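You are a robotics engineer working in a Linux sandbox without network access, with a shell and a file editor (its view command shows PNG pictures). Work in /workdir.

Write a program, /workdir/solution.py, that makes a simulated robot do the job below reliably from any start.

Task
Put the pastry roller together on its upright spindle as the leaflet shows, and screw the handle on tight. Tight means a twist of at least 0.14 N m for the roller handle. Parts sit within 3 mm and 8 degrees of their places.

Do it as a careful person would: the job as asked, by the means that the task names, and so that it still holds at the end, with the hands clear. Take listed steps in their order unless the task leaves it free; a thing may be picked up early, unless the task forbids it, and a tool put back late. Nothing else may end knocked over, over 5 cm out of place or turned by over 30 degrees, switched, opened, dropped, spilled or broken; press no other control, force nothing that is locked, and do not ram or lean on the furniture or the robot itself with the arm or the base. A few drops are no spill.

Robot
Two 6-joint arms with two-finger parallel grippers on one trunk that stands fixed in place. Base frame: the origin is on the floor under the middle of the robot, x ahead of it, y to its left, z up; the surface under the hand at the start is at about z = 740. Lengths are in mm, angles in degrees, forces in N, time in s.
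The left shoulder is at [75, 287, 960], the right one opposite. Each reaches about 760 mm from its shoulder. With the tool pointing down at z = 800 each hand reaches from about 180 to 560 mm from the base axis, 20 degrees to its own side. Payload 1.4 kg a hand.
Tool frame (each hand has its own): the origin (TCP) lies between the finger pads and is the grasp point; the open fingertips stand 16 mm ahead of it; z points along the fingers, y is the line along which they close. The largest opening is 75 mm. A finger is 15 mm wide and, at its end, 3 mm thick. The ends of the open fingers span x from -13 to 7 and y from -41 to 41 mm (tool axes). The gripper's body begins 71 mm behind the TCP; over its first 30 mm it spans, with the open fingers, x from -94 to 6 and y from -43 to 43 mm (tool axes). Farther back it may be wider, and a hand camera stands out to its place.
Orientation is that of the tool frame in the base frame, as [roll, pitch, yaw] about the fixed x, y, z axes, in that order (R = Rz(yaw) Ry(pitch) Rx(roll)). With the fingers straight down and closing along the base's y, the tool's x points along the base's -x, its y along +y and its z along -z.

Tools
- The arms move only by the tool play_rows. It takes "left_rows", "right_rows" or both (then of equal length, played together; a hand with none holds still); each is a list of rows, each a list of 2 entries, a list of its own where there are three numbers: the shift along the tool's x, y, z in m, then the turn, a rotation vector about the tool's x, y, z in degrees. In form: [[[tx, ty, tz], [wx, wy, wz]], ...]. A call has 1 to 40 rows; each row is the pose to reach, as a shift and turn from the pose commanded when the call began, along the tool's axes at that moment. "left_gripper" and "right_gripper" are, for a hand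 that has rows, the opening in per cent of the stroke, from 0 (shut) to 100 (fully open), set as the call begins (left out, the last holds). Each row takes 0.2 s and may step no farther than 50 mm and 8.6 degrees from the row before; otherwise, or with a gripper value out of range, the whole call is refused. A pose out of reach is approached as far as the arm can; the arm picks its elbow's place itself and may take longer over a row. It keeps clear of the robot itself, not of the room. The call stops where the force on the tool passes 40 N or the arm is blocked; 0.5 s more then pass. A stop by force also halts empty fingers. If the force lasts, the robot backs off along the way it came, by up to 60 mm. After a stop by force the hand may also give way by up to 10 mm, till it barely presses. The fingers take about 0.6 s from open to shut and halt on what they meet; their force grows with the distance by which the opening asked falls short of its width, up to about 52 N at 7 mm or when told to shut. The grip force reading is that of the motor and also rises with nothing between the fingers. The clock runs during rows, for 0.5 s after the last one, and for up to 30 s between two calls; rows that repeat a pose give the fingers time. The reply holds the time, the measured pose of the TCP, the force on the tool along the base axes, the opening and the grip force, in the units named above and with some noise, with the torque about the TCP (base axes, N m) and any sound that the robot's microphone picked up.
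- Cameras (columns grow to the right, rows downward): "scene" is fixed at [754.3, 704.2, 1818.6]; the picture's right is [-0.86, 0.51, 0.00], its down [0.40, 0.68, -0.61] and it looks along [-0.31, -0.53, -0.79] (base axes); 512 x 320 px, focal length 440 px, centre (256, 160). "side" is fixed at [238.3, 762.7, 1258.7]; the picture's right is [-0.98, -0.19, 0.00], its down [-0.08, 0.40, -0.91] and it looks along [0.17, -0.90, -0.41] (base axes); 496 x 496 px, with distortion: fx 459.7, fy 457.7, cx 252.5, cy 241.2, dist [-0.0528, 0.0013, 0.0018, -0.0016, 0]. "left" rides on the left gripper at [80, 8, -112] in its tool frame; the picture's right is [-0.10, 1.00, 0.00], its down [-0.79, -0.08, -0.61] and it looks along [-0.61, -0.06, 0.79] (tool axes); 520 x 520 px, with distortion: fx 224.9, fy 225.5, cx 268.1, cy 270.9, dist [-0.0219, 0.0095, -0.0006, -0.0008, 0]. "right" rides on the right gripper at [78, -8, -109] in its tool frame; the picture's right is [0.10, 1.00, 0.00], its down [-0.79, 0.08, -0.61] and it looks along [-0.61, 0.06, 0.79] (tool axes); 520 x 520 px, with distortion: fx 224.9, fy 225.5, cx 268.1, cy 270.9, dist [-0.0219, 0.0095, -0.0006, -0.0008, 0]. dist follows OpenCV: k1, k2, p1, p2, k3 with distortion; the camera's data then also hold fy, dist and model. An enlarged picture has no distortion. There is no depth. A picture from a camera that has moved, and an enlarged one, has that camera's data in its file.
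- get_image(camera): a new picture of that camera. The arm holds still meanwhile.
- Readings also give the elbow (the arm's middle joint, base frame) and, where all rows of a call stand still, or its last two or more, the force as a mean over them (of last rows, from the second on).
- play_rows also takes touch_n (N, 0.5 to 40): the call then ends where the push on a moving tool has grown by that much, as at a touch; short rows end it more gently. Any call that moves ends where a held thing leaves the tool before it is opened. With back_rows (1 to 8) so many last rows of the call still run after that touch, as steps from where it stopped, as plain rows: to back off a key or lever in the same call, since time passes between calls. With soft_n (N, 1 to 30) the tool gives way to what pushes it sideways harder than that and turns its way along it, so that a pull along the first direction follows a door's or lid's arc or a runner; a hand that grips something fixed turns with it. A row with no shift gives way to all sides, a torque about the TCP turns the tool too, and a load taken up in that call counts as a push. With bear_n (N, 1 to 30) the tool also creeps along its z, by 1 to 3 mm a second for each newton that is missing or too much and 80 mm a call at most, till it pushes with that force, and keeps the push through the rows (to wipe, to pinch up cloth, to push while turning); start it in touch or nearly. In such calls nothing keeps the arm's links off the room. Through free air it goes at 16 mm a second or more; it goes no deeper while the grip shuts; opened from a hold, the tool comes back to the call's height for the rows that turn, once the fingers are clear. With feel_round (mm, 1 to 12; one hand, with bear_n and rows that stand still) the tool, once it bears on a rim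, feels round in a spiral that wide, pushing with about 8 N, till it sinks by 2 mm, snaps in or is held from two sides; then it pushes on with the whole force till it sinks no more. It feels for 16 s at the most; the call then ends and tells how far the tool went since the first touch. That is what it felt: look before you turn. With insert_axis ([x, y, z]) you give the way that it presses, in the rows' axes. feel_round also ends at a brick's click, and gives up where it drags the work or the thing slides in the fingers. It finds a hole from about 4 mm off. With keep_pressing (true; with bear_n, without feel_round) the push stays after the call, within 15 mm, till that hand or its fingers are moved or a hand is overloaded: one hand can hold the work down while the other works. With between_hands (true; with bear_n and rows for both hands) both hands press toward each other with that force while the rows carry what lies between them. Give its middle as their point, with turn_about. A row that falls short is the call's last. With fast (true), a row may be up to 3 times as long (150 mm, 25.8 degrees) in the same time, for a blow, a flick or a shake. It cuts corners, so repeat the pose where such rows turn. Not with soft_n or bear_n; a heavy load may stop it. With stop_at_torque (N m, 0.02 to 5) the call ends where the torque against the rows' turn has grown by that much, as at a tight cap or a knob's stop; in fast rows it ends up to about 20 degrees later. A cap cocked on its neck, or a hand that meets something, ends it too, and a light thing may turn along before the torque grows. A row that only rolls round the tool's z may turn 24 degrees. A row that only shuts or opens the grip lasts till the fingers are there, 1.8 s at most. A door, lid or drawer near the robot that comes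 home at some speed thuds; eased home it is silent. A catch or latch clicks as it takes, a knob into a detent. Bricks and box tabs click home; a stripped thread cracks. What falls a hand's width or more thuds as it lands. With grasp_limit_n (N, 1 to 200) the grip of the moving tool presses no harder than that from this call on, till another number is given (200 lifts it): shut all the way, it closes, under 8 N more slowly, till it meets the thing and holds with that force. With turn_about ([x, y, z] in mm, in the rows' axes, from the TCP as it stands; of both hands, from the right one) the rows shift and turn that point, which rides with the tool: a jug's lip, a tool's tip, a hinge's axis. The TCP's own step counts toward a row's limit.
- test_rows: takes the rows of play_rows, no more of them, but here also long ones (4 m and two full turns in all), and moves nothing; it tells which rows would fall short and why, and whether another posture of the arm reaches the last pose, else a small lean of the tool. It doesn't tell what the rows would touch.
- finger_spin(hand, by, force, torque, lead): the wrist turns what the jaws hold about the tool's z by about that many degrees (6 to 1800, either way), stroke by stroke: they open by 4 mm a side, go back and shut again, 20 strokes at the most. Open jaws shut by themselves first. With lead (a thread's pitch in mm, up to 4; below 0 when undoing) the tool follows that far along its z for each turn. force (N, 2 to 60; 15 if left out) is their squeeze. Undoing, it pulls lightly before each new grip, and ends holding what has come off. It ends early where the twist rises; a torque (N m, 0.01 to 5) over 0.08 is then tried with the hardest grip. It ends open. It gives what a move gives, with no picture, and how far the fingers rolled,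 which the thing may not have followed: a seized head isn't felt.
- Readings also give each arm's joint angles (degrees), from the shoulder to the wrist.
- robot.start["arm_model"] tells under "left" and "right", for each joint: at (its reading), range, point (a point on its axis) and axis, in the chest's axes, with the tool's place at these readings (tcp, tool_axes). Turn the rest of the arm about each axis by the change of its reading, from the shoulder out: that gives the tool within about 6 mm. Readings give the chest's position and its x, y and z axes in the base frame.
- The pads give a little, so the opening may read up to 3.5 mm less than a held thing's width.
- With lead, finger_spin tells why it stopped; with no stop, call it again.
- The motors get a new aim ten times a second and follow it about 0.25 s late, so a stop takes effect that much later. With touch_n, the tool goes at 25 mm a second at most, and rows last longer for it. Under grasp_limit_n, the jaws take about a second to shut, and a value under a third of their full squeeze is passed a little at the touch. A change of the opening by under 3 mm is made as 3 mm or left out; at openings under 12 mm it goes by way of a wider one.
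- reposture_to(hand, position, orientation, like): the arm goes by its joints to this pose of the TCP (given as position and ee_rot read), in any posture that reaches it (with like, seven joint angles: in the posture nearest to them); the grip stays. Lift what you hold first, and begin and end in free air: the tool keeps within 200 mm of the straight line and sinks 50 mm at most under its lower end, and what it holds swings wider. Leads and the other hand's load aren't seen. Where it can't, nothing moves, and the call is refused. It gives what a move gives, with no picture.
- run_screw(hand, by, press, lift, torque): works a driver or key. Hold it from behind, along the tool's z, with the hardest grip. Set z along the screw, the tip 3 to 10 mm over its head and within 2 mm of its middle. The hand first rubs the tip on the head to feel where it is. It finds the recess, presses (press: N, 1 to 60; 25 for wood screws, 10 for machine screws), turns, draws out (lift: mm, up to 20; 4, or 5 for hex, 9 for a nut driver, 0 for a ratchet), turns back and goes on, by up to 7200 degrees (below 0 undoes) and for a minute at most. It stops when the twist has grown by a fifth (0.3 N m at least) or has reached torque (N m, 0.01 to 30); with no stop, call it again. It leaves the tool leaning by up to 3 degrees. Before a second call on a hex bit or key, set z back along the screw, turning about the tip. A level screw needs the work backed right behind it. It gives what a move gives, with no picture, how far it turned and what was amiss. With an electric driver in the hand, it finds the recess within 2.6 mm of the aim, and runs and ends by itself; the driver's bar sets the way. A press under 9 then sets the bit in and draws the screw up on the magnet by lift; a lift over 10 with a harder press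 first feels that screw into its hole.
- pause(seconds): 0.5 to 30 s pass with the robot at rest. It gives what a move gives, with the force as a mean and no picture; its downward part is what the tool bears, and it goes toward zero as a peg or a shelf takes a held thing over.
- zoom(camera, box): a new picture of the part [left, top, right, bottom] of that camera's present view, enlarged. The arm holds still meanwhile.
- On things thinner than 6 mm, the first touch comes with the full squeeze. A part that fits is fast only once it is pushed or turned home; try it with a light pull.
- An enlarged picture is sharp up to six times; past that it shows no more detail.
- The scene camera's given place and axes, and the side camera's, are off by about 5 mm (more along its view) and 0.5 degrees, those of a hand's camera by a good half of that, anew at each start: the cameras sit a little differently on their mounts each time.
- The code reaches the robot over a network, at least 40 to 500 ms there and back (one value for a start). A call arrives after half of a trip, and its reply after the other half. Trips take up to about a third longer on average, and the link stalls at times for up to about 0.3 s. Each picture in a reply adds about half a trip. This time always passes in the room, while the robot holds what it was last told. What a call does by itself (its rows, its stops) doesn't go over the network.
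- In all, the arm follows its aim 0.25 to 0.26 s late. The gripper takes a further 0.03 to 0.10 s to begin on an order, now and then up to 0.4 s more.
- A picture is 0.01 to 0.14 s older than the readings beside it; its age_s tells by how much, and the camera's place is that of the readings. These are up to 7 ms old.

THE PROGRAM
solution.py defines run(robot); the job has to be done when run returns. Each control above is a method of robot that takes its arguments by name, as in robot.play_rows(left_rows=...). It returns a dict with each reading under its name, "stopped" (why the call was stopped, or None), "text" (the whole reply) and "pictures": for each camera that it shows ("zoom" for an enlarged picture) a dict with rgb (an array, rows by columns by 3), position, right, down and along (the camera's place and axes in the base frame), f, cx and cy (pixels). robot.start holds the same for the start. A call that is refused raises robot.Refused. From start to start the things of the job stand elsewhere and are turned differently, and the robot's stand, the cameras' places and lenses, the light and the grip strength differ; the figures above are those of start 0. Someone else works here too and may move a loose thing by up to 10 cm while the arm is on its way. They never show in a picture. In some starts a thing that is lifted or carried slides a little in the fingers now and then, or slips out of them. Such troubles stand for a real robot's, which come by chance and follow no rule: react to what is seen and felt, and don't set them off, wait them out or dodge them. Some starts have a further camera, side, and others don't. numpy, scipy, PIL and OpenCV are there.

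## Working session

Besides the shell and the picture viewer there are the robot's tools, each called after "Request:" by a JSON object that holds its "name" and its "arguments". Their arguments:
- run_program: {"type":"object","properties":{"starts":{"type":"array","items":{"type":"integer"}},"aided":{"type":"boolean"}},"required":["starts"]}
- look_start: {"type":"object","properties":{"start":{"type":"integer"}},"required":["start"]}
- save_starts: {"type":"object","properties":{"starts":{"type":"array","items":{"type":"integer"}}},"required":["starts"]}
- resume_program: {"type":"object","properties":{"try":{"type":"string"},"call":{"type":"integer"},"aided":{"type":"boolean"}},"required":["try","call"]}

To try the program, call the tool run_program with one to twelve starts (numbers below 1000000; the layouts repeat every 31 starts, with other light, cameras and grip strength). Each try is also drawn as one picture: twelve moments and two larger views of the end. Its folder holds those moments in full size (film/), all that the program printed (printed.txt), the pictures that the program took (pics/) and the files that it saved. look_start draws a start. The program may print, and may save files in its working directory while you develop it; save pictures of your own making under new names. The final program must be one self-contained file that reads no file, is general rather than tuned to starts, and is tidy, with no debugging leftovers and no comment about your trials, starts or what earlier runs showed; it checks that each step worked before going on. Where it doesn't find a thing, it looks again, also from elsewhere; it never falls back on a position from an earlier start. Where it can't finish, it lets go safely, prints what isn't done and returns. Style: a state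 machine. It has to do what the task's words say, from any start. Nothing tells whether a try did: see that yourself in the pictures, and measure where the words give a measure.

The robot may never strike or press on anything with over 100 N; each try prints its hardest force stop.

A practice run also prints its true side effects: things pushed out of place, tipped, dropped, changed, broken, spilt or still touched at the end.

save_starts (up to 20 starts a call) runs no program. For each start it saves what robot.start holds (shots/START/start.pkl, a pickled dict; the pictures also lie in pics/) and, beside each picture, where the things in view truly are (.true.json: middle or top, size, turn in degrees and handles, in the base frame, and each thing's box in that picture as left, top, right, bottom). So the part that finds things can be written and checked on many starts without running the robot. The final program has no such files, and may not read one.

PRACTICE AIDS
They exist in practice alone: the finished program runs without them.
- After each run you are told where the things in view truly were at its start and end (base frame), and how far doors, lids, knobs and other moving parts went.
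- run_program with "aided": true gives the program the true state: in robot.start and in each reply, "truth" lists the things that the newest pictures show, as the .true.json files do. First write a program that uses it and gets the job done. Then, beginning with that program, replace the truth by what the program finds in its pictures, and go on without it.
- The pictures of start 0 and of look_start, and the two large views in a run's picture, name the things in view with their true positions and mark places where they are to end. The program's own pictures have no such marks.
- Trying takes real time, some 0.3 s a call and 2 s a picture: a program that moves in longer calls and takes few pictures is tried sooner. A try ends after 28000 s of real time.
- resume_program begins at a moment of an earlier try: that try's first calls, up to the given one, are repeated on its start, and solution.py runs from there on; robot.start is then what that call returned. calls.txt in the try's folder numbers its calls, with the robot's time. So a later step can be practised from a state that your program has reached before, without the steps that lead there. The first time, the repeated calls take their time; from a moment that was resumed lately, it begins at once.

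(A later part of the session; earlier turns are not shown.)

```bash
cd /workdir/dev && cat src/d_survey.py src/e_room.py src/f_plan.py
```

```text
# ---------------------------------------------------------------------------- the survey


class Sighting:
    """A thing seen in one view, kept as a ray so that it follows the view's corrections."""

    def __init__(self, view, thing):
        self.view, self.kind, self.axis, self.z = view, thing.kind, thing.axis, thing.point[2]
        self.ray = unit((thing.point - view.origin) @ view.axes)

    @property
    def point(self):
        ray = self.view.axes @ self.ray
        return self.view.origin + ray * (self.z - self.view.origin[2]) / min(ray[2], -0.05)

    def miss(self, point):
        """How far from this sighting a point would show, in pixels."""
        return (unit((point - self.view.origin) @ self.view.axes) - self.ray) * self.view.focal[0]


def sightings_in(views):
    return [Sighting(view, thing) for view in views for thing in find_things(view)]


def rough_wrist(arm, sightings):
    """The wrist errors, on a coarse grid, at which most sightings of a kind fall together."""
    grid = np.array(list(product(np.arange(-6, 6.1, 1.5), repeat=3)))
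    seen = [s for s in sightings if s.view.arm in (arm, None)]
    places = np.zeros((len(grid), len(seen), 2), np.float32)
    for k, s in enumerate(seen):
        places[:, k] = s.point[:2]
        if s.view.arm:
            axes = [turn_vector(wrist_error(arm.side, s.view.q, one)) for one in np.eye(3)]
            turns = Rotation.from_rotvec((grid - arm.offsets) @ axes, degrees=True)
            origins = s.view.read[0] + turns.apply(s.view.origin - s.view.read[0])
            rays = turns.apply(s.view.axes @ s.ray)
            places[:, k] = (origins + rays * (s.z - origins[:, 2:]) / np.minimum(rays[:, 2:], -0.05))[:, :2]
    score = -0.01 * (grid ** 2).sum(axis=1)
    for (i, a), (j, b) in combinations(enumerate(seen), 2):
        if a.kind is b.kind and a.view is not b.view:
            score += np.exp(-0.5 * (flat_distance(places[:, i], places[:, j]) / 16) ** 2)
    return grid[np.argmax(score)]


def gather(sightings, within):
    """Groups of sightings of one thing each, the best supported first."""
    points = np.array([s.point for s in sightings]).reshape(-1, 3)
    kinds = np.array([s.kind.name for s in sightings])
    apart = np.where(kinds[:, None] == kinds, flat_distance(points[:, None], points), np.inf)
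    left, groups = np.ones(len(sightings), bool), []
    while left.any():
        seed = np.argmax((np.exp(-2 * (apart / within) ** 2) * left).sum(axis=1) * left)
        members = left & (apart[seed] < within)
        groups.append([s for s, member in zip(sightings, members) if member])
        left &= ~members
    return groups


def place_of(group):
    return np.median([s.point for s in group], axis=0)


def adjust(arms, views, groups):
    """Calibrate the arms and the fixed cameras so that all views agree on where things are."""
    groups = [group for group in groups if len(group) > 1]
    owners = arms + [view for view in views if not view.arm]
    spread = np.concatenate([[4.0] * 3 + [7.0] * 3 if owner in arms else [0.5] * 3 + [6.0] * 3
                             for owner in owners])
    places = np.array([place_of(group) for group in groups]).reshape(-1, 3)

    def misses(x):
        errors = x[:len(spread)].reshape(-1, 2, 3)
        for view in views:
            view.correct(*errors[owners.index(view.arm or view)])
        places[:, :2] = x[len(spread):].reshape(-1, 2)
        seen = [s.miss(place) * (0.4 if s.kind in (PLATE, HANDLE) else 1.0)
                for place, group in zip(places, groups) for s in group]
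        return np.r_[0.7 * x[:len(spread)] / spread, np.ravel(seen)]

    start = np.zeros((len(owners), 2, 3))
    start[:len(arms)] = [(arm.offsets, arm.shift) for arm in arms]
    best = least_squares(misses, np.r_[start.ravel(), places[:, :2].ravel()], loss="soft_l1",
                         x_scale="jac", ftol=1e-3).x
    misses(best)
    for arm, (offsets, shift) in zip(arms, best[:len(spread)].reshape(-1, 2, 3)):
        arm.offsets, arm.shift = offsets, shift


def calibrate(arms, views):
    sightings = sightings_in(views)
    for arm in arms:
        arm.offsets = rough_wrist(arm, sightings)
        for view in views:
            if view.arm is arm:
                view.correct(arm.offsets, arm.shift)
    for within in (35.0, 15.0):
        adjust(arms, views, gather(sightings_in(views), within))


def before_spindle(view, point, spindle):
    """Whether a point shows where the spindle and its stack may stand in a view."""
    shaft = spindle + np.outer(np.linspace(10, TIP - TABLE, 30), UP) - view.origin
    return np.min(np.linalg.norm(np.cross(shaft, unit(point - view.origin)), axis=1)) < 24


def thing_of(group):
    kind, axes = group[0].kind, np.array([s.axis for s in group])
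    if kind is PLATE:
        axes = axes * np.sign(axes @ axes[0])[:, None]
    return Thing(kind, place_of(group), unit(axes.sum(axis=0) + 1e-6 * axes[0]))


def take_stock(views, plate=None):
    """The spindle's plate and all loose things in the views, the best supported first."""
    sightings = sightings_in(views)
    plates = gather([s for s in sightings if s.kind is PLATE], 25.0)
    if plate is None and plates:
        plate = thing_of(plates[0])
    if plate is None:
        return None, []
    loose = [s for s in sightings if s.kind is not PLATE
             and flat_distance(s.point, plate.point) < 480
             and not before_spindle(s.view, s.point, plate.point)]
    things = []
    for thing in map(thing_of, gather(loose, 18.0)):
        if all(room_between(thing, other) > -5 for other in things + [plate]):
            things.append(thing)
    return plate, things


def distance_to(thing, points):
    """The signed distance of points from a thing that lies on the table."""
    away = np.asarray(points, float) - thing.point
    height = abs(away[..., 2]) - (14.0 if thing.kind is HANDLE else thing.kind.height / 2)
    if thing.kind in (PLATE, HANDLE):
        length, width = (60.0, 40.0) if thing.kind is PLATE else (37.5, 15.0)
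        sides = [abs(away @ thing.axis) - length, abs(away @ np.cross(UP, thing.axis)) - width]
    else:
        sides = [np.linalg.norm(away[..., :2], axis=-1) - thing.kind.radius]
    sides = np.array(sides + [height])
    return np.linalg.norm(np.maximum(sides, 0), axis=0) + np.minimum(sides.max(axis=0), 0)


def room_between(a, b):
    """The gap between two things on the table; below zero they would overlap."""
    ends = np.outer([-23, 0, 23], a.axis) if a.kind is HANDLE else np.zeros((1, 3))
    gap = distance_to(b, (a.point + ends) * [1, 1, 0] + b.point[2] * UP)
    return gap.min() - a.kind.radius
# ---------------------------------------------------------------------------- room to move

FINGER = ((16, -5, 3), (8, -12, 4.5), (-2, -22, 6.5), (-12, -30, 9), (-25, -42, 14),
          (-39, -54, 20), (-52, -82, 25))  # sections: z, farthest x, thickness
PLATFORM = np.array([162.0, 848.0])  # x and z of the front top edge of the robot's own platform


@lru_cache(maxsize=None)
def hand_balls(side, gap):
    """Balls (x, y, z, radius) in the tool frame that cover the hand."""
    balls = [(x, way * (gap / 2 + out), z, 0 if z > -20 else 4)
             for z, far, thickness in FINGER for x in np.linspace(7, far, 3 + (far < -50) * 2)
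             for way in (1, -1) for out in (0, thickness)]
    balls += [(x, y, -75, 16) for x in np.linspace(-82, -7, 5) for y in np.linspace(-32, 32, 4)]
    balls += [(-44, 0, z, 34) for z in range(-100, -201, -25)]
    balls += [(x, 5 * side, -121, 8) for x in range(0, 80, 15)]  # the camera's stalk
    balls += [(87 + 0.79 * a + 0.61 * b, 7 * side + y, -121 + 0.61 * a - 0.79 * b, 6)
              for a, b, y in product((-7, 7), repeat=3)]
    return np.array(balls)


def arm_balls(arm, q, gap, load=np.zeros((0, 4))):
    """Balls in the base frame that cover an arm, its hand and the balls of its load."""
    point, axes = arm.pose_at(q)
    balls = np.r_[hand_balls(arm.side, round(gap)), load]
    balls[:, :3] = point + balls[:, :3] @ axes.T
    shoulder, elbow, wrist, cuff = arm_chain(arm.side, q)[0] + arm.shift
    outward = unit(np.cross(cuff - wrist, level_direction(-arm.side * q[0] + 90)))
    links = np.r_[np.linspace(shoulder, elbow, 4), np.linspace(elbow, wrist, 8),
                  np.linspace(wrist, cuff, 3), [cuff + 55 * outward]]
    return np.r_[balls, np.c_[links, np.full(len(links), 38.0)]]


def off_platform(arm, balls):
    """The least gap from an arm's balls to the robot's platform, which it refuses to come near."""
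    beyond = np.maximum((balls[:, :3] - arm.shift - 12 * UP)[:, [0, 2]] - PLATFORM, 0)
    return (np.linalg.norm(beyond, axis=1) - balls[:, 3]).min()


def apart(balls, others):
    """The least gap between the larger balls of two sets."""
    a, b = balls[balls[:, 3] > 5], others[others[:, 3] > 5]
    return (np.linalg.norm(a[:, None, :3] - b[:, :3], axis=-1) - a[:, 3:] - b[:, 3]).min()


def signed_distance(mask):
    return ndimage.distance_transform_edt(~mask) - ndimage.distance_transform_edt(mask)


class Bench:
    """What stands on the table, and how much room it leaves."""
    CELL, CORNER, CELLS = 4.0, np.array([100.0, -700.0]), (220, 350)
    CLUTTER_HEIGHT = 45.0

    def __init__(self):
        self.plate, self.things, self.stack = None, [], []
        self.bare = np.zeros(self.CELLS, bool)
        self.clutter = self.backdrop = np.zeros(self.CELLS)
        cells = np.moveaxis(np.indices(self.CELLS), 0, -1) * self.CELL + self.CORNER
        self.grid = np.dstack([cells, np.full(self.CELLS, TABLE)])

    @property
    def top(self):
        """The height of the stack's top on the spindle."""
        return SEAT + sum(kind.height for kind in self.stack)

    def on_spindle(self, z):
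        return np.r_[self.plate.point[:2], z]

    def chart(self, views):
        """Chart as clutter all that is neither bare table nor a known thing.

        Clutter well behind the spindle, such as the leaflet, is taken to rise steeply.
        """
        for view in views:
            self.bare |= view.look_up(view.mask("wood"), self.grid)
        for thing in self.things + [self.plate]:
            self.bare |= distance_to(thing, self.grid) < 22
        clutter = ndimage.binary_opening(~self.bare, np.ones((3, 3)))
        self.clutter = signed_distance(clutter) * self.CELL
        behind = ndimage.binary_opening(clutter & (self.grid[..., 0] > self.plate.point[0] + 130),
                                        np.ones((10, 10)))
        self.backdrop = signed_distance(behind) * self.CELL

    def charted(self, chart, points):
        cells = np.round((points[..., :2] - self.CORNER) / self.CELL)
        cells = np.clip(cells, 0, np.array(self.CELLS) - 1).astype(int)
        return chart[cells[..., 0], cells[..., 1]]

    def room(self, balls, but=None):
        """The least gap from balls to the spindle, the clutter and all things but one."""
        points, height = balls[:, :3], balls[:, 2] - TABLE
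        gaps = [np.maximum(self.charted(self.clutter, points), height - self.CLUTTER_HEIGHT),
                0.93 * self.charted(self.backdrop, points) + 0.37 * height]
        gaps += [distance_to(thing, points) for thing in self.things + [self.plate] if thing is not but]
        aside = flat_distance(points, self.plate.point)
        gaps += [np.hypot(np.maximum(aside - radius, 0), np.maximum(points[:, 2] - z, 0)) - 4
                 for radius, z in ((26.0 if self.stack else 21.0, self.top), (SHAFT_RADIUS, TIP))]
        return (np.min(gaps, axis=0) - balls[:, 3]).min()

    def update(self, view, near):
        """Take over from a close view where the things round a point now lie."""
        seen = [thing for thing in take_stock([view], self.plate)[1]
                if flat_distance(thing.point, near) < 170]
        moved = np.array([[min(flat_distance(a.point, b.point), 130) if a.kind is b.kind else 130
                           for b in self.things] for a in seen]).reshape(len(seen), len(self.things))
        known = {i: self.things[j] for i, j in zip(*linear_sum_assignment(moved)) if moved[i, j] < 130}
        for i, thing in known.items():
            thing.point, thing.axis = seen[i].point, seen[i].axis
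        return list(known.values())


def sweep(a, b):
    """A measure, in degrees, of how far the arm moves between postures."""
    return np.max(abs(b - a) * [1, 1, 1, 0.7, 0.6, 0.5], axis=-1)


def joint_path(stops, step=3.0):
    path = []
    for a, b in zip(stops, stops[1:]):
        count = int(np.ceil(sweep(a, b) / step + 1e-6))
        path += [a + (b - a) * (k + 1) / count for k in range(count)]
    return path


def find_stops(start, goal, free):
    """Postures from start to goal with free ways between them, by growing a tree from each end."""
    chance = np.random.default_rng(0)
    trees = [[start]], [[goal]]
    for attempt in range(1200):
        grown_tree, other = trees if attempt % 2 else trees[::-1]
        branch = grown_tree[chance.integers(len(grown_tree))]
        if attempt:
            step = chance.normal([0, -0.8, 0, 0.2, 0, 0], [0.5, 0.8, 1, 1, 0.4, 0.4])
            q = np.clip(branch[-1] + step * chance.choice([4, 10, 20]), *(RANGES + [5, -5]).T)
            if q[0] < min(start[0], goal[0], 0) or not free(branch[-1], q):
                continue
            branch = branch + [q]
            grown_tree.append(branch)
        nearest = min(other, key=lambda stops: sweep(stops[-1], branch[-1]))
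        if free(branch[-1], nearest[-1]):
            stops = branch + nearest[::-1]
            return stops if attempt % 2 else stops[::-1]
    return None


def route(arm, goal, clearance):
    """A joint path to a posture that keeps clear of everything, slower where room is scarce."""
    ends = np.array([arm.q, goal])
    at_ends = np.array([clearance(q) for q in ends])

    def free(a, b):
        share = 0.0
        while share < 1:
            q = a + (b - a) * share
            spare = clearance(q) - min(20.0, *(at_ends - 4 + 0.6 * sweep(ends, q)))
            if spare < 0:
                return False
            share += max(spare / 14, 1.0) / max(sweep(a, b), 1.0)
        return True

    stops = find_stops(arm.q, goal, free) if at_ends[1] > 0 else None
    if stops is None:
        raise Setback(f"the {arm.name} arm finds no clear way")
    stops, path = [arm.q] + joint_path(stops, 6.0), [arm.q]
    while len(stops) > 1:  # cut the corners
        far = next(k for k in range(len(stops) - 1, 0, -1) if k == 1 or free(stops[0], stops[k]))
        path, stops = path + joint_path([stops[0], stops[far]], 3.0), stops[far:]
    pace = np.clip(np.array([clearance(q) for q in path[1:]]) / 13, 1.2, 3.5)
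    time = np.r_[0, np.cumsum(sweep(np.array(path[:-1]), np.array(path[1:])) / pace)]
    rows = np.linspace(0, time[-1], int(time[-1]) + 2)[1:]
    return list(np.array([np.interp(rows, time, joint) for joint in np.array(path).T]).T)


# ---------------------------------------------------------------------------- planning grasps

HOVER = 50.0  # how high the fingertips stand over a thing before they go down to it
LEANS = (*range(-25, 46, 5), 48, 51, 53)  # beyond these the camera would meet the table


@dataclass
class Hold:
    """A thing in the fingers: its middle, its axis and its upward side as it lay, in tool axes."""
    kind: Kind
    point: np.ndarray
    axis: np.ndarray
    lay: np.ndarray

    @classmethod
    def of(cls, thing, pose):
        """The hold that comes of shutting the fingers, which centre the thing and square a handle."""
        point, axes = pose
        axis = unit(thing.axis @ axes * [1, thing.kind is not HANDLE, 1])
        return cls(thing.kind, (thing.point - point) @ axes * [1, 0, 1], axis, UP @ axes)

    @property
    def up(self):
        """The side that points up on the spindle; a handle's steel end goes down."""
        return -self.axis if self.kind is HANDLE else self.axis

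    @property
    def balls(self):
        if self.kind is HANDLE:
            return np.c_[self.point + np.outer(np.linspace(-26, 26, 5), self.axis), np.full(5, 16)]
        return np.c_[self.point + self.kind.radius * np.array(
            [np.cross(self.axis, way) for way in np.r_[np.eye(3), -np.eye(3)]]), np.full(6, 5)]

    def thing(self, pose):
        return Thing(self.kind, pose[0] + pose[1] @ self.point, pose[1] @ self.axis)

    def foot(self, pose):
        """The middle of the face that meets the spindle first."""
        return pose[0] + pose[1] @ (self.point - self.up * self.kind.height / 2)

    def pose(self, middle, yaw, up):
        """The pose of a hand heading toward yaw that holds the thing there with a side up."""
        axes = hand_axes(yaw, np.degrees(np.arctan2(-up[0], -up[2])))
        axes = turn_between(axes @ up, UP) @ axes
        return middle - axes @ self.point, axes

    def standing(self, foot, yaw):
        return self.pose(foot + self.kind.height / 2 * UP, yaw, self.up)


@dataclass
class Grasp:
    """A way to take a thing; yaw is the hand's heading at the spindle, if it can go straight there."""
    arm: Arm
    thing: Thing
    axes: np.ndarray
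    gap: float
    askew: float = 0.0
    yaw: float = None

    def square_up(self):
        """Turn about the plumb line so that the fingers close square to a handle."""
        across = np.cross(UP, self.thing.axis)
        self.axes = turn(wrap(heading(across) - heading(self.axes[:, 1]) + self.askew, 180) * UP) @ self.axes

    def pose(self, above=0.0):
        """The tool's pose with its lowest corner so high above the table."""
        corners = np.array(list(product((7, -5), (-self.gap / 2, self.gap / 2), (16,)))) @ self.axes.T
        z = TABLE + above - corners[:, 2].min()
        if self.thing.kind is HANDLE:
            middle = self.thing.point - 6 * self.thing.axis
            ahead = (z - above - middle[2]) / -self.axes[2, 2]
            return middle - ahead * self.axes[:, 2] + above * UP, self.axes
        lean = np.degrees(np.arctan2(-self.axes[2, 0], -self.axes[2, 2]))
        ahead = unit(np.cross(self.axes[:, 1], UP)) * (5.5 - 0.11 * max(lean, 0))
        return np.r_[(self.thing.point - ahead - self.axes @ FINGERTIP)[:2], z], self.axes


def grasps_of(arm, thing):
    """Ways to set the fingers round a thing, each with what it costs in awkwardness."""
    width = 2 * thing.kind.radius
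    bearing = arm.bearing(thing.point)
    for spare in (24, 13):
        gap, cost = min(width + spare, 75.0), (24 - spare) * 0.8
        if thing.kind is HANDLE:
            for end, lean, roll, askew in product((1, -1), LEANS, (0, 15, -15, 28, -28),
                                                  (0, 20, -20)):
                axes = turn(roll * thing.axis) @ hand_axes(heading(-end * thing.axis) + askew, lean)
                yield (cost + 0.5 * abs(lean + 12) + 2 * abs(roll) + 3 * abs(askew),
                       Grasp(arm, thing, axes, min(gap + abs(askew) / 2, 75.0), askew))
        else:
            for lean, swing in product(LEANS[3:], (0, 15, -15, 30, -30, 45, -45, 60, -60, 80, -80)):
                yield (cost + 0.5 * abs(lean - 25) + 4 * max(lean - 45, 0) + 0.12 * abs(swing),
                       Grasp(arm, thing, hand_axes(bearing + swing, lean), gap))


def room_for(bench, grasp):
    """The least gap to other things on the way down to a grasp; None if it is out of reach."""
    arm, gaps = grasp.arm, []
    for above in (0.0, 20.0, HOVER):
        q = arm.joints_for(grasp.pose(above), 5.0, 3.0)
        if q is None:
            return None
        balls = arm_balls(arm, q, grasp.gap)
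        outward = (arm.side * balls[:, 1] + balls[:, 3]).max()
        if (off_platform(arm, balls) < 3 or (balls[:, 2] - balls[:, 3] < TABLE + 3)[balls[:, 3] > 5].any()
                or outward > max(375, arm.side * grasp.thing.point[1] + 130)):
            return None
        gaps.append(bench.room(balls, grasp.thing))
    return min(gaps)


def yaw_at_spindle(bench, arm, hold):
    """A heading with which an arm can put what it holds on the spindle; None if there is none."""
    bearing = arm.bearing(bench.plate.point)
    if hold.kind is HANDLE:
        tries = [(swing, [(swing, TIP + 45), (swing, SHOULDER - 8), (-swing, SHOULDER - 8)])
                 for swing in (65, 60, 55, 50, 45)]
    else:
        tries = [(swing, [(swing, TIP + 45), (swing, TIP - 90)]) for swing in (0, 15, -15)]
    for swing, places in tries:
        if all(arm.joints_for(hold.standing(bench.on_spindle(z), bearing + turned), 6.0, 12.0)
               is not None for turned, z in places):
            return bearing + swing
    return None


def plan_grasp(bench, arms, things):
    """The best way to take one of some things; one that leads straight to the spindle if possible."""
    options = [(cost + 0.04 * abs(flat_distance(thing.point, arm_root(arm.side)) - 400), grasp)
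               for arm in arms for thing in things for cost, grasp in grasps_of(arm, thing)]
    best, least, yaws = None, np.inf, {}
    for cost, grasp in sorted(options, key=lambda option: option[0]):
        if cost >= least:
            break
        room = room_for(bench, grasp)
        if room is None or room < 1.0:
            continue
        hold = Hold.of(grasp.thing, grasp.pose())
        key = grasp.arm.name, *np.round(hold.up, 2)
        if key not in yaws:
            yaws[key] = yaw_at_spindle(bench, grasp.arm, hold) if abs(hold.up[1]) < 0.1 else None
        grasp.yaw = yaws[key]
        cost += 3 * max(12 - room, 0) + (60 if grasp.yaw is None else 0)
        if cost < least:
            best, least = grasp, cost
    return best


def plan_spot(bench, arm, hold):
    """A pose in which to lay a held thing down where it is easier to take."""
    height = 13.0 if hold.kind is HANDLE else hold.kind.height / 2
    spots = bench.grid[::5, ::5].reshape(-1, 3) + height * UP
    room = np.min([bench.charted(bench.clutter, spots), distance_to(bench.plate, spots) - 25]
                  + [distance_to(thing, spots) for thing in bench.things], axis=0)
    room -= 38 if hold.kind is HANDLE else hold.kind.radius
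    costs = (abs(flat_distance(spots, arm_root(arm.side)) - 390) + 2 * np.maximum(330 - spots[:, 0], 0)
             + 3 * np.maximum(45 - room, 0) + np.maximum(arm.side * spots[:, 1] - 230, 0)
             + 0.15 * flat_distance(spots, arm.pose[0]) + 1000 * (room < 12))
    options = []
    for k, swing in product(np.argsort(costs)[:150], range(-150, 151, 30)):
        bearing = arm.bearing(spots[k])
        pose = hold.pose(spots[k], bearing + swing, hold.lay)
        amiss = wrap(heading(pose[1] @ -hold.axis) - bearing) if hold.kind is HANDLE else swing
        options.append((costs[k] + abs(amiss), pose))
    for cost, pose in sorted(options, key=lambda option: option[0]):
        gap = min(2 * hold.kind.radius + 20, 75.0)
        if cost < 1000 and (room_for(bench, Grasp(arm, hold.thing(pose), pose[1], gap)) or 0) > 8:
            return pose
    raise Setback(f"there is no free spot for the {hold.kind.name}")
```

```bash
cd /workdir/dev && cat src/g_job.py spy.py q4.py
```

```text
# ---------------------------------------------------------------------------- the state machine

# Where the left hand looks from (the right one mirrors it): place, heading and lean.
OUTLOOKS = (((300, 160, 1025), -10, 5), ((450, 230, 1025), -45, 16), ((470, 70, 1025), -10, 24),
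            ((350, 90, 1025), -85, 18), ((260, 230, 900), -25, 8))
PARKED = np.array([-4.0, -28.0, 100.0, 78.0, 90.0, 0.0])
SETBACKS_ALLOWED = 14
TIGHTENING_GRIP = 10.0


class Job:
    """Each state is a method that does one step, checks it and returns the next state."""

    def __init__(self, robot):
        self.robot, self.bench = robot, Bench()
        self.arms = [Arm(robot, "left"), Arm(robot, "right")]
        self.arm, self.grasp, self.hold = self.arms[0], None, None
        self.setbacks = 0

    def run(self):
        state = self.calibrate
        while state:
            try:
                state = state()
            except (Setback, self.robot.Refused) as setback:
                print(f"Setback: {setback}")
                self.setbacks += 1
                state = self.recover if self.setbacks <= SETBACKS_ALLOWED else self.give_up

    # ------------------------------------------------------------------------ shared moves

    @property
    def wanted(self):
        return (LEAFLET + (HANDLE,) * 2)[len(self.bench.stack)]

    def way_to(self, goal):
        """A path for the working arm through free air to a posture."""
        arm, idle = self.arm, self.arms[self.arm is self.arms[0]]
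        other = arm_balls(idle, idle.q, idle.gap)
        load = self.hold.balls if self.hold else np.zeros((0, 4))

        def clearance(q):
            balls = arm_balls(arm, q, arm.gap, load)
            return min(self.bench.room(balls), (balls[:, 2] - balls[:, 3]).min() - TABLE - 12,
                       off_platform(arm, balls) * 4 + 12, apart(balls, other) - 30)

        if not arm.aim_known and clearance(arm.q) > 15:
            arm.reset_aim(arm.q)
        return route(arm, goal, clearance)

    def travel(self, pose):
        self.arm.move(self.way_to(self.arm.path([pose])[0]))

    def use(self, arm):
        if arm is not self.arm:
            self.arm.move(self.way_to(PARKED))
            self.arm = arm

    def settle(self, pose):
        """Come down on a pose from above, so that the joints' slack always lies the same way."""
        arm, high = self.arm, (pose[0] + 22 * UP, pose[1])
        above = arm.path([high])[0]
        aside = above + [1.3, 0, 0, 0, 2, -2]
        arm.move(self.way_to(aside) + joint_path([aside, above], 0.6) + arm.line(pose, 4.5, high))

    @property
    def gripping(self):
        return -7.5 < self.arm.gap - 2 * self.hold.kind.radius < 2

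    def check_grip(self):
        if not self.gripping:
            raise Setback(f"the fingers stand {self.arm.gap} mm apart and hold no {self.hold.kind.name}")

    def lift(self):
        point, axes = self.arm.pose
        self.arm.follow(self.arm.line((point + (HOVER + 5) * UP, axes), 6.0), free=True)

    # ------------------------------------------------------------------------ looking round

    def calibrate(self):
        """Look at the table from several places, to learn the arms' errors and find the parts."""
        for arm in self.arms:
            arm.reset_aim(PARKED)
            arm.grip(75)
        views = [View(self.robot.get_image(camera="scene")["pictures"]["scene"])]
        for arm in self.arms:
            fits = []
            for point, yaw, lean in OUTLOOKS:
                pose = np.array(point) * [1.0, arm.side, 1.0], hand_axes(yaw * arm.side, lean)
                arm.move(joint_path([arm.q, arm.path([pose])[0]]))
                views.append(arm.look())
                if max(fits, default=(0,))[0] < 0.75:
                    tips = arm.pose[0] + (FINGERTIP + [[0, 38, 0], [0, -38, 0]]) @ arm.pose[1].T
                    shift, strength = fit_fingers(arm.zoom(tips, 16), arm.pose, arm.gap)
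                    fits.append((strength, *(-shift @ arm.pose[1])))
            arm.mount = np.array(max(fits)[1:])
            arm.wood = np.median([view.wood for view in views if view.arm is arm], axis=0)
            arm.move(joint_path([arm.q, PARKED]))
        calibrate(self.arms, views)
        self.bench.plate, self.bench.things = take_stock(views)
        if self.bench.plate is None:
            raise Setback("the spindle's plate was not found")
        self.bench.chart(views)
        return self.choose

    def survey(self):
        """Look over the table again, with both hands, for what still lies there."""
        views = []
        for arm in sorted(self.arms, key=lambda arm: arm is not self.arm):
            self.use(arm)
            for point, yaw, lean in OUTLOOKS:
                self.travel((np.array(point) * [1.0, arm.side, 1.0], hand_axes(yaw * arm.side, lean)))
                views.append(arm.look())
        self.bench.things = take_stock(views, self.bench.plate)[1]
        return self.choose

    # ------------------------------------------------------------------------ fetching a part

    def choose(self):
        things = [thing for thing in self.bench.things if thing.kind is self.wanted]
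        if not things:
            raise Setback(f"no {self.wanted.name} was found")
        self.grasp = plan_grasp(self.bench, self.arms, things)
        if self.grasp is None:
            raise Setback(f"no way was found to take the {self.wanted.name}")
        self.use(self.grasp.arm)
        return self.approach

    def approach(self):
        """Go over the thing and see just where it and its neighbours lie."""
        arm, grasp, thing = self.arm, self.grasp, self.grasp.thing
        arm.grip(grasp.gap)
        self.travel(grasp.pose(HOVER))
        expected = thing.point
        self.bench.update(arm.look(), expected)
        if flat_distance(thing.point, expected) > 25:
            return self.choose
        self.measure(thing, 11)
        if thing.kind is HANDLE:
            grasp.square_up()
        room = room_for(self.bench, grasp)
        return self.choose if room is None or room < 0 else self.take

    def measure(self, thing, reach):
        """Fit a thing on the table in a close look, which also tells the table's height."""
        size = 36 if thing.kind is HANDLE else min(thing.kind.radius, 19)
        view = self.arm.zoom([thing.point], size + reach + 3)
        point, axis, strength = best_fit(view, thing.kind, thing.point, thing.axis, reach, UP)
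        if strength < FAINT:
            raise Setback(f"the {thing.kind.name} does not show where it was seen")
        self.arm.raise_by((thing.point - point)[2])
        thing.point = np.r_[point[:2], thing.point[2]]
        if thing.kind is HANDLE:
            thing.axis = unit(axis * [1, 1, 0])

    def take(self):
        """Go down round the thing till the fingertips touch the table, shut them and lift it."""
        arm, grasp, thing = self.arm, self.grasp, self.grasp.thing
        for _ in range(4):
            self.settle(grasp.pose(30.0))
            arm.nudge(grasp.pose(30.0), FINGERTIP, 1.2)
            arm.follow(arm.line(grasp.pose(-2.0), 3.0), touch_n=14)
            self.measure(thing, 6)
            miss = arm.pose[0] - grasp.pose()[0]
            ahead = miss @ unit(np.cross(grasp.axes[:, 1], UP))
            if (abs(ahead) < 5 if thing.kind is HANDLE else -3.5 < ahead < 2) and miss[2] < 4:
                break
        else:
            raise Setback(f"the fingers did not come down round the {thing.kind.name}")
        self.hold = Hold.of(thing, arm.pose)
        arm.grip(0)
        self.bench.things.remove(thing)
        self.check_grip()
        self.lift()
        self.check_grip()
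        return self.lay_aside if grasp.yaw is None else self.align

    def lay_aside(self):
        """Lay the held thing where it can be taken in a way that suits the spindle."""
        arm, hold = self.arm, self.hold
        point, axes = plan_spot(self.bench, arm, hold)
        self.travel((point + HOVER * UP, axes))
        self.check_grip()
        arm.follow(arm.line((point + 12 * UP, axes), 6.0))
        arm.follow(arm.line((point - 3 * UP, axes), 2.0), touch_n=12)
        thing, self.hold = hold.thing(arm.pose), None
        self.bench.things.append(Thing(thing.kind, np.r_[thing.point[:2], point[2] + (axes @ hold.point)[2]],
                                       unit(thing.axis * [1, 1, 0]) if thing.kind is HANDLE else UP))
        arm.grip(2 * thing.kind.radius + 20)
        self.lift()
        return self.choose

    # ------------------------------------------------------------------------ threading a ring

    def sight(self, reach):
        """Fit the held part and the spindle's tip in one close look."""
        arm, hold = self.arm, self.hold
        part, axes = hold.thing(arm.pose), arm.pose[1]
        top, low = (25, 14) if hold.kind is HANDLE else (4, 28)
        view = arm.zoom([part.point + top * UP, arm.tip - low * UP], 12 + reach)
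        point, axis, strength = best_fit(view, hold.kind, part.point, part.axis, 5, axes[:, 1],
                                         axes @ hold.lay)
        if strength < FAINT:
            raise Setback(f"the {hold.kind.name} does not show in the fingers")
        hold.point, hold.axis = (point - arm.pose[0]) @ axes, axis @ axes
        shape = capped_tip_shape if hold.kind is HANDLE else tip_shape
        for reach in (reach, 18):
            tip, _, strength = fit_tip(view, arm.tip, reach, shape)
            if strength > FAINT + 0.05:
                arm.tip = tip
                return
        raise Setback("the spindle's tip does not show")

    def align(self):
        """Bring the held part right over the spindle's tip."""
        arm, hold, yaw = self.arm, self.hold, self.grasp.yaw
        known = arm.tip is not None and hold.kind is not HANDLE
        if arm.tip is None:
            arm.tip = self.bench.on_spindle(TIP)
        for attempt in range(5):
            near = known or attempt > 0
            self.settle(hold.standing(arm.tip + (11 if near else 20) * UP, yaw))
            self.check_grip()
            self.sight(7 if near else 15)
            foot = hold.foot(arm.pose)
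            if flat_distance(foot, arm.tip) < 6 and angle_between(arm.pose[1] @ hold.up, UP) < 3:
                if self.centre(arm.tip) < 1.2:
                    return self.engage if hold.kind is HANDLE else self.thread
        raise Setback(f"the {hold.kind.name} did not come over the spindle's tip")

    def centre(self, point):
        """Nudge the held part plumb over a point, and say how far off it stays."""
        arm, hold = self.arm, self.hold
        foot = hold.foot(arm.pose)
        return arm.nudge(hold.standing(np.r_[point[:2], foot[2]], self.grasp.yaw),
                         (foot - arm.pose[0]) @ arm.pose[1], 0.6 if hold.kind is HANDLE else 1.0)

    def thread(self):
        """Lower the ring over the tip and down the shaft."""
        arm, hold, yaw = self.arm, self.hold, self.grasp.yaw
        for ahead in (0, 2.5, -2.5, 5, -5):
            aim = arm.tip + ahead * level_direction(yaw)
            if ahead:
                self.settle(hold.standing(aim + 8 * UP, yaw))
                self.centre(aim)
            arm.follow(arm.line(hold.standing(aim - 7 * UP, yaw), 1.5), touch_n=18)
            self.check_grip()
            if hold.foot(arm.pose)[2] < arm.tip[2] - 4:
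                break
        else:
            raise Setback(f"the {hold.kind.name} did not go over the spindle's tip")
        foot = hold.foot(arm.pose)
        low = arm.tip[2] - min(TIP - self.bench.top - 4, 76)
        arm.follow(arm.line(hold.standing(np.r_[foot[:2], low], yaw), 3.0), touch_n=20)
        return self.release

    def release(self):
        arm, kind = self.arm, self.hold.kind
        self.hold = None
        arm.grip(2 * kind.radius + 20)
        back = arm.pose[0] - 58 * level_direction(self.grasp.yaw)
        arm.move(arm.line((back + 8 * UP, arm.pose[1]), 8.0))
        return self.inspect

    def inspect(self):
        """See that the ring rests on the stack."""
        arm, kind = self.arm, self.wanted
        seat = arm.tip + (self.bench.top + kind.height / 2 - TIP) * UP
        point, _, strength = fit_part(arm.zoom([seat], 34), kind, seat, UP, 8)
        if strength < 0.4 or abs(point[2] - seat[2]) > 5:
            raise Setback(f"the {kind.name} does not show on the stack")
        self.bench.stack.append(kind)
        return self.choose

    # ------------------------------------------------------------------------ screwing the handle on

    def see_joint(self):
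        """The collar's top, and the gap that is left between it and the handle."""
        top = self.arm.tip + (SHOULDER - TIP) * UP
        top, gap, strength = fit_joint(self.arm.zoom([top - 12 * UP, top + 22 * UP], 18), top)
        if strength < FAINT:
            raise Setback("the handle does not show on the spindle")
        return top, gap

    def swing(self, feet, yaws, step):
        """The path on which the hand goes round the spindle from one heading to another."""
        shares = np.linspace(0, 1, int(abs(yaws[1] - yaws[0]) / step) + 2)[1:]
        return self.arm.path([self.hold.standing(feet[0] + share * (feet[1] - feet[0]),
                                                 yaws[0] + share * (yaws[1] - yaws[0]))
                              for share in shares])

    @property
    def stroke(self):
        """The headings from which and to which the hand turns the handle."""
        return self.grasp.yaw, 2 * self.arm.bearing(self.bench.plate.point) - self.grasp.yaw

    def engage(self):
        """Set the handle on the tip, give it a first turn, and try with a light pull if it caught."""
        arm, hold, yaw = self.arm, self.hold, self.grasp.yaw
        for ahead in (0, 2, -2, 4, -4):
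            aim = arm.tip + ahead * level_direction(yaw)
            if ahead:
                self.settle(hold.standing(aim + 8 * UP, yaw))
                self.centre(aim)
            arm.follow(arm.line(hold.standing(aim - 7 * UP, yaw), 1.5), touch_n=18)
            self.check_grip()
            if self.see_joint()[1] < 8.5:
                break
        else:
            raise Setback("the handle did not go over the spindle's tip")
        foot = hold.foot(arm.pose) - 4 * UP
        arm.follow(self.swing((foot, foot), self.stroke, 5.0))
        low = arm.pose[0][2]
        for _ in range(3):
            if arm.pose[0][2] < low + 4:
                arm.shift_by((low + 9 - arm.pose[0][2]) * UP, 2.0, touch_n=12)
        self.check_grip()
        if self.see_joint()[1] > 8.5:
            raise Setback("the handle's thread did not catch")
        arm.shift_by((low - arm.pose[0][2]) * UP, 2.0, touch_n=12)
        hold.point, hold.axis = np.array([hold.point[0], 0, 2.5]), unit(hold.axis * [1, 0, 1])
        self.bench.stack.append(HANDLE)
        self.tops, self.slips = ([], []), 0
        return self.regrip

    def regrip(self):
        """Let go of the handle, swing back round it and take it again, lightly."""
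        arm, (first, last) = self.arm, self.stroke
        arm.grip(56)
        top, gap = self.see_joint()
        self.tops[1].append(top)
        if self.slips >= 2:
            if gap > 0.5:
                raise Setback(f"the handle sticks {gap} mm short of the collar")
            return self.finish
        arm.move(self.swing((top + gap * UP, np.mean(self.tops[0] or [top], axis=0) + gap * UP),
                            (last, first), 7.5))
        top, gap = self.see_joint()
        self.tops[0].append(top)
        self.centre(top)
        arm.grip(0, grasp_limit_n=TIGHTENING_GRIP)
        self.check_grip()
        self.feet = [np.mean(tops, axis=0) + (gap - 2) * UP for tops in self.tops]
        return self.screw

    def screw(self):
        """One stroke.  Once the handle is tight, its corners press the fingers apart and slip by."""
        arm, gaps = self.arm, []
        path = self.swing(self.feet, self.stroke, 5.0)
        for piece in (path[:-9], path[-9:-6], path[-6:-3], path[-3:]):
            arm.follow(piece)
            gaps.append(arm.gap)
        self.slips = self.slips + 1 if np.ptp(gaps) > 1.4 else 0
        return self.regrip

    def finish(self):
        return None

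    # ------------------------------------------------------------------------ setbacks

    def back_off(self):
        """Bring the hand into free air: back from the spindle, or up from the table."""
        arm = self.arm
        point, axes = arm.pose
        if self.bench.plate and flat_distance(point, self.bench.plate.point) < 50 and point[2] > SEAT:
            if self.hold:
                arm.shift_by(max(TIP + 30 - self.hold.foot(arm.pose)[2], 0) * UP, 3.0, touch_n=20)
            else:
                arm.shift_by(58 * unit(np.cross(UP, axes[:, 1])) + 8 * UP, 4.0, touch_n=20)
        elif point[2] < TABLE + 70:
            arm.shift_by((TABLE + 75 - point[2]) * UP, 4.0, touch_n=20)

    def recover(self):
        """Get clear, and put down what is still in the fingers."""
        arm = self.arm
        if self.hold and not self.gripping:
            self.hold = None
        if not self.hold and arm.gap < 70:
            arm.grip(min(max(arm.gap, 22) + 20, 75))
        self.back_off()
        return self.lay_aside if self.hold else self.survey

    def give_up(self):
        return None


def run(robot):
    Job(robot).run()


# ======== development harness (not part of the solution) ========
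import pickle, time, traceback, builtins
np.set_printoptions(precision=1,suppress=True,linewidth=220)
LOG=open('log.txt','w'); KEEP=[]; JOB=[None]
def log(*a): builtins.print(*a,file=LOG,flush=True)
def print(*a): log('PRINT',*a); builtins.print(*a)
class Spy:
    def __init__(s,r): s.r=r; s.start=r.start; s.truth=[]; s.Refused=r.Refused; s.n=0; s.t=0
    def __getattr__(s,n):
        def f(**k):
            s.n+=1; o=getattr(s.r,n)(**k); s.t=o.get('time_s',s.t)
            if n in('get_image','zoom'): s.truth=o.get('truth',[])
            if o.get('stopped'): log('    STOP',s.n,o['stopped'][:150])
            for l in o.get('text','').split('\n'):
                if ': ' not in l[:45] or any(w in l for w in('sound','heard','reach')):
                    if n=='play_rows' and l and not l.startswith('stopped') and 'allow a turn' not in l: log('    TEXT',s.n,l[:200])
            return o
        return f
def tr(name,near):
    c=[np.array(t['centre'],float) for t in JOB[0].robot.truth if t['name']==name]
    return min(c,key=lambda p:np.linalg.norm(p-near)) if c else np.full(3,np.nan)
STATE=['']
def keep(v,**k):
    a=v.arm; j=JOB[0]
    KEEP.append(dict(tag=STATE[0],call=j.robot.n,jpg=cv2.imencode('.png',v.rgb)[1],focal=v.focal,centre=v.centre,dist=v.dist,given=v.given,origin=v.origin,axes=v.axes,wood=v.wood,name=a and a.name,pose=a and a.pose,read=a and a.read,gap=a and a.gap,truth=j.robot.truth,kind=j.wanted.name,**k))
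_init=View.__init__
def _vinit(s,*a,**k): _init(s,*a,**k); keep(s)
View.__init__=_vinit
def _wrapfit(name):
    f=globals()[name]
    def g(view,*a,**k):
        r=f(view,*a,**k); KEEP[-1].setdefault('fits',[]).append((name,[x.name if isinstance(x,Kind) else x for x in a if not callable(x)],r))
        if name!='fit_fingers':
            guess=a[1] if isinstance(a[0],Kind) else a[0]
            F=facing(view,r[0],UP)[1]*[-1,-1,1]; log(f'    {name} #{len(KEEP)-1} moved',(r[0]-guess)@F,'axis',r[1]@F*57.3,'s',round(float(r[2]),2))
        else: log('    fingers',r)
        return r
    globals()[name]=g
for _n in [n for n in('fit_part','fit_tip','fit_fingers') if n in globals()]: _wrapfit(_n)
def _wrapstate(name):
    f=getattr(Job,name)
    def g(s,*a,**k):
        STATE[0]=name; log(f'{name} call {s.robot.n} t {s.robot.t:.0f}',*((s.wanted.name,) if name=='choose' else ()))
        pickle.dump((s.robot.n,name,{k:v for k,v in snapshot(s).items()}),SNAP); SNAP.flush()
        r=f(s,*a,**k); a_=s.arm
        if name=='calibrate': log('  ',[(x.offsets,x.shift,x.mount) for x in s.arms],s.bench.plate.point,sorted(t.kind.name[:2] for t in s.bench.things)); cv2.imwrite('clutter.png',np.clip(np.minimum(s.bench.clutter*6+60,s.bench.backdrop*6),0,255).astype('u1')[::-1,::-1])
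        if name=='choose' and s.grasp: g_=s.grasp; log('  ',g_.arm.name,g_.thing.point,'yaw',round(heading(np.cross(g_.axes[:,1],UP))),'lean',round(np.degrees(np.arctan2(-g_.axes[2,0],-g_.axes[2,2]))),'roll',round(g_.axes[2,1]*57),'gap',g_.gap,'syaw',g_.yaw and round(g_.yaw))
        if name=='take': log('   hold',s.hold.point,'gap',a_.gap)
        return r
    g.__name__=name; setattr(Job,name,g)
SNAP=open('snap.pkl','wb')
def snapshot(j):
    ids={}
    def pack(o):
        if isinstance(o,Kind): return ('K',o.name)
        if isinstance(o,View): return ('V',{k:pack(v) for k,v in o.__dict__.items() if k not in('rgb','tint')})
        if isinstance(o,(Arm,Thing,Grasp,Hold,Bench)):
            if id(o) in ids: return ('R',ids[id(o)])
            ids[id(o)]=len(ids); return ('O',ids[id(o)],type(o).__name__,{k:pack(v) for k,v in o.__dict__.items() if k not in('robot','reply','grid','bare')})
        if isinstance(o,list) and not (o and isinstance(o[0],np.ndarray)): return ('L',[pack(x) for x in o])
        return ('P',o.astype('f2') if isinstance(o,np.ndarray) and o.size>9999 else o)
    return {k:pack(v) for k,v in j.__dict__.items() if k!='robot' and not callable(v)}
def restore(j,snap):
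    objs={}; kinds={k.name:k for k in(CRIMPER,SPIKED,LONG,SHORT,COLLAR,HANDLE,PLATE)}
    def un(p):
        if p[0]=='K': return kinds[p[1]]
        if p[0]=='R': return objs[p[1]]
        if p[0]=='L': return [un(x) for x in p[1]]
        if p[0]=='P': return p[1].astype(float) if isinstance(p[1],np.ndarray) and p[1].dtype=='f2' else p[1]
        if p[0]=='V': o=View.__new__(View); o.__dict__.update({k:un(v) for k,v in p[1].items()}); return o
        c=globals()[p[2]]; o=Bench() if c is Bench else Arm(j.robot,'left') if c is Arm and 'left_position' in j.robot.start else c.__new__(c); objs[p[1]]=o
        if c is Arm: o.robot=j.robot
        o.__dict__.update({k:un(v) for k,v in p[3].items()})
        if c is Bench: o.bare=o.clutter>0
        return o
    j.__dict__.update({k:un(v) for k,v in snap.items()})
import inspect as _i
for _n,_f in list(Job.__dict__.items()):
    if _i.isfunction(_f) and _n not in('__init__','run','check_grip','lift','back_off','see_joint') and len(_i.signature(_f).parameters)==1: _wrapstate(_n)
_sight=Job.sight
def _s(s,*a):
    r=_sight(s,*a); seen,tip=s.hold,s.arm.tip; c=seen.thing(s.arm.pose).point; F=np.array([level_direction(s.grasp.yaw),level_direction(s.grasp.yaw+90),UP]).T
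    e=((c-tip)-(tr(seen.kind.name,c)-tr('roller spindle',tip)-105*UP))@F
    log('    ERR',seen.kind.name[:6],s.arm.name,e,'miss',(seen.foot(s.arm.pose)-tip)@F,'tilt',(s.arm.pose[1]@seen.up@F)[:2]*57.3)
    return r
Job.sight=_s
_settle=Job.settle
def _se(s,pose,*a,**k):
    n=s.robot.n; r=_settle(s,pose,*a,**k); log('    settle',s.robot.n-n,s.arm.pose[0]-pose[0]); return r
Job.settle=_se
_nudge=Arm.nudge
def _nu(s,*a):
    n=s.robot.n; r=_nudge(s,*a); log('    nudge',s.robot.n-n,round(r,1)); return r
Arm.nudge=_nu
_fj=fit_joint
QUIET=[0]
def fit_joint(v,p):
    r=_fj(v,p); j=JOB[0]; a=j.arm; T=j.robot.truth
    log('    joint #%d'%(len(KEEP)-1),r[0]-p,'gap',r[1],'s',round(float(r[2]),2),'F',a.reply[a.name+'_contact_force'],[(t['centre'],t['yaw'],t['tilt']) for t in T if t['name'] in('roller handle','roller spindle')]); return r
_follow=Arm.follow
def _fo(s,*a,**k):
    r=_follow(s,*a,**k)
    if STATE[0]=='screw': log('    gap',s.gap,'grip',s.reply[s.name+'_grip_force'],'F',s.reply[s.name+'_contact_force'],'Tz',s.reply[s.name+'_ft_torque'][2])
    return r
Arm.follow=_fo
RESUME=None
def run(robot):
    t0=time.time()
    try:
        if RESUME:
            j=Job.__new__(Job); j.robot=Spy(robot); JOB[0]=j; f=open(f'/workdir/runs/{RESUME[0]}/snap.pkl','rb')
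            while True:
                n,name,snap=pickle.load(f)
                if n==RESUME[1] and name==RESUME[2]: break
            base=Job.__new__(Job)
            if 'left_position' in robot.start: Job.__init__(j,j.robot)
            restore(j,snap); j.robot.n=n
            first=getattr(j,RESUME[3] if len(RESUME)>3 else name); j.calibrate=first
        else: j=Job(Spy(robot)); JOB[0]=j
        j.run()
    except Exception: log(traceback.format_exc()); raise
    finally: log('END',round(time.time()-t0),'s real',len(KEEP),'pics'); pickle.dump(KEEP,open('keep.pkl','wb'))
RESUME=('020_start2',235,'give_up','choose')
Job.recover=lambda s:None
```

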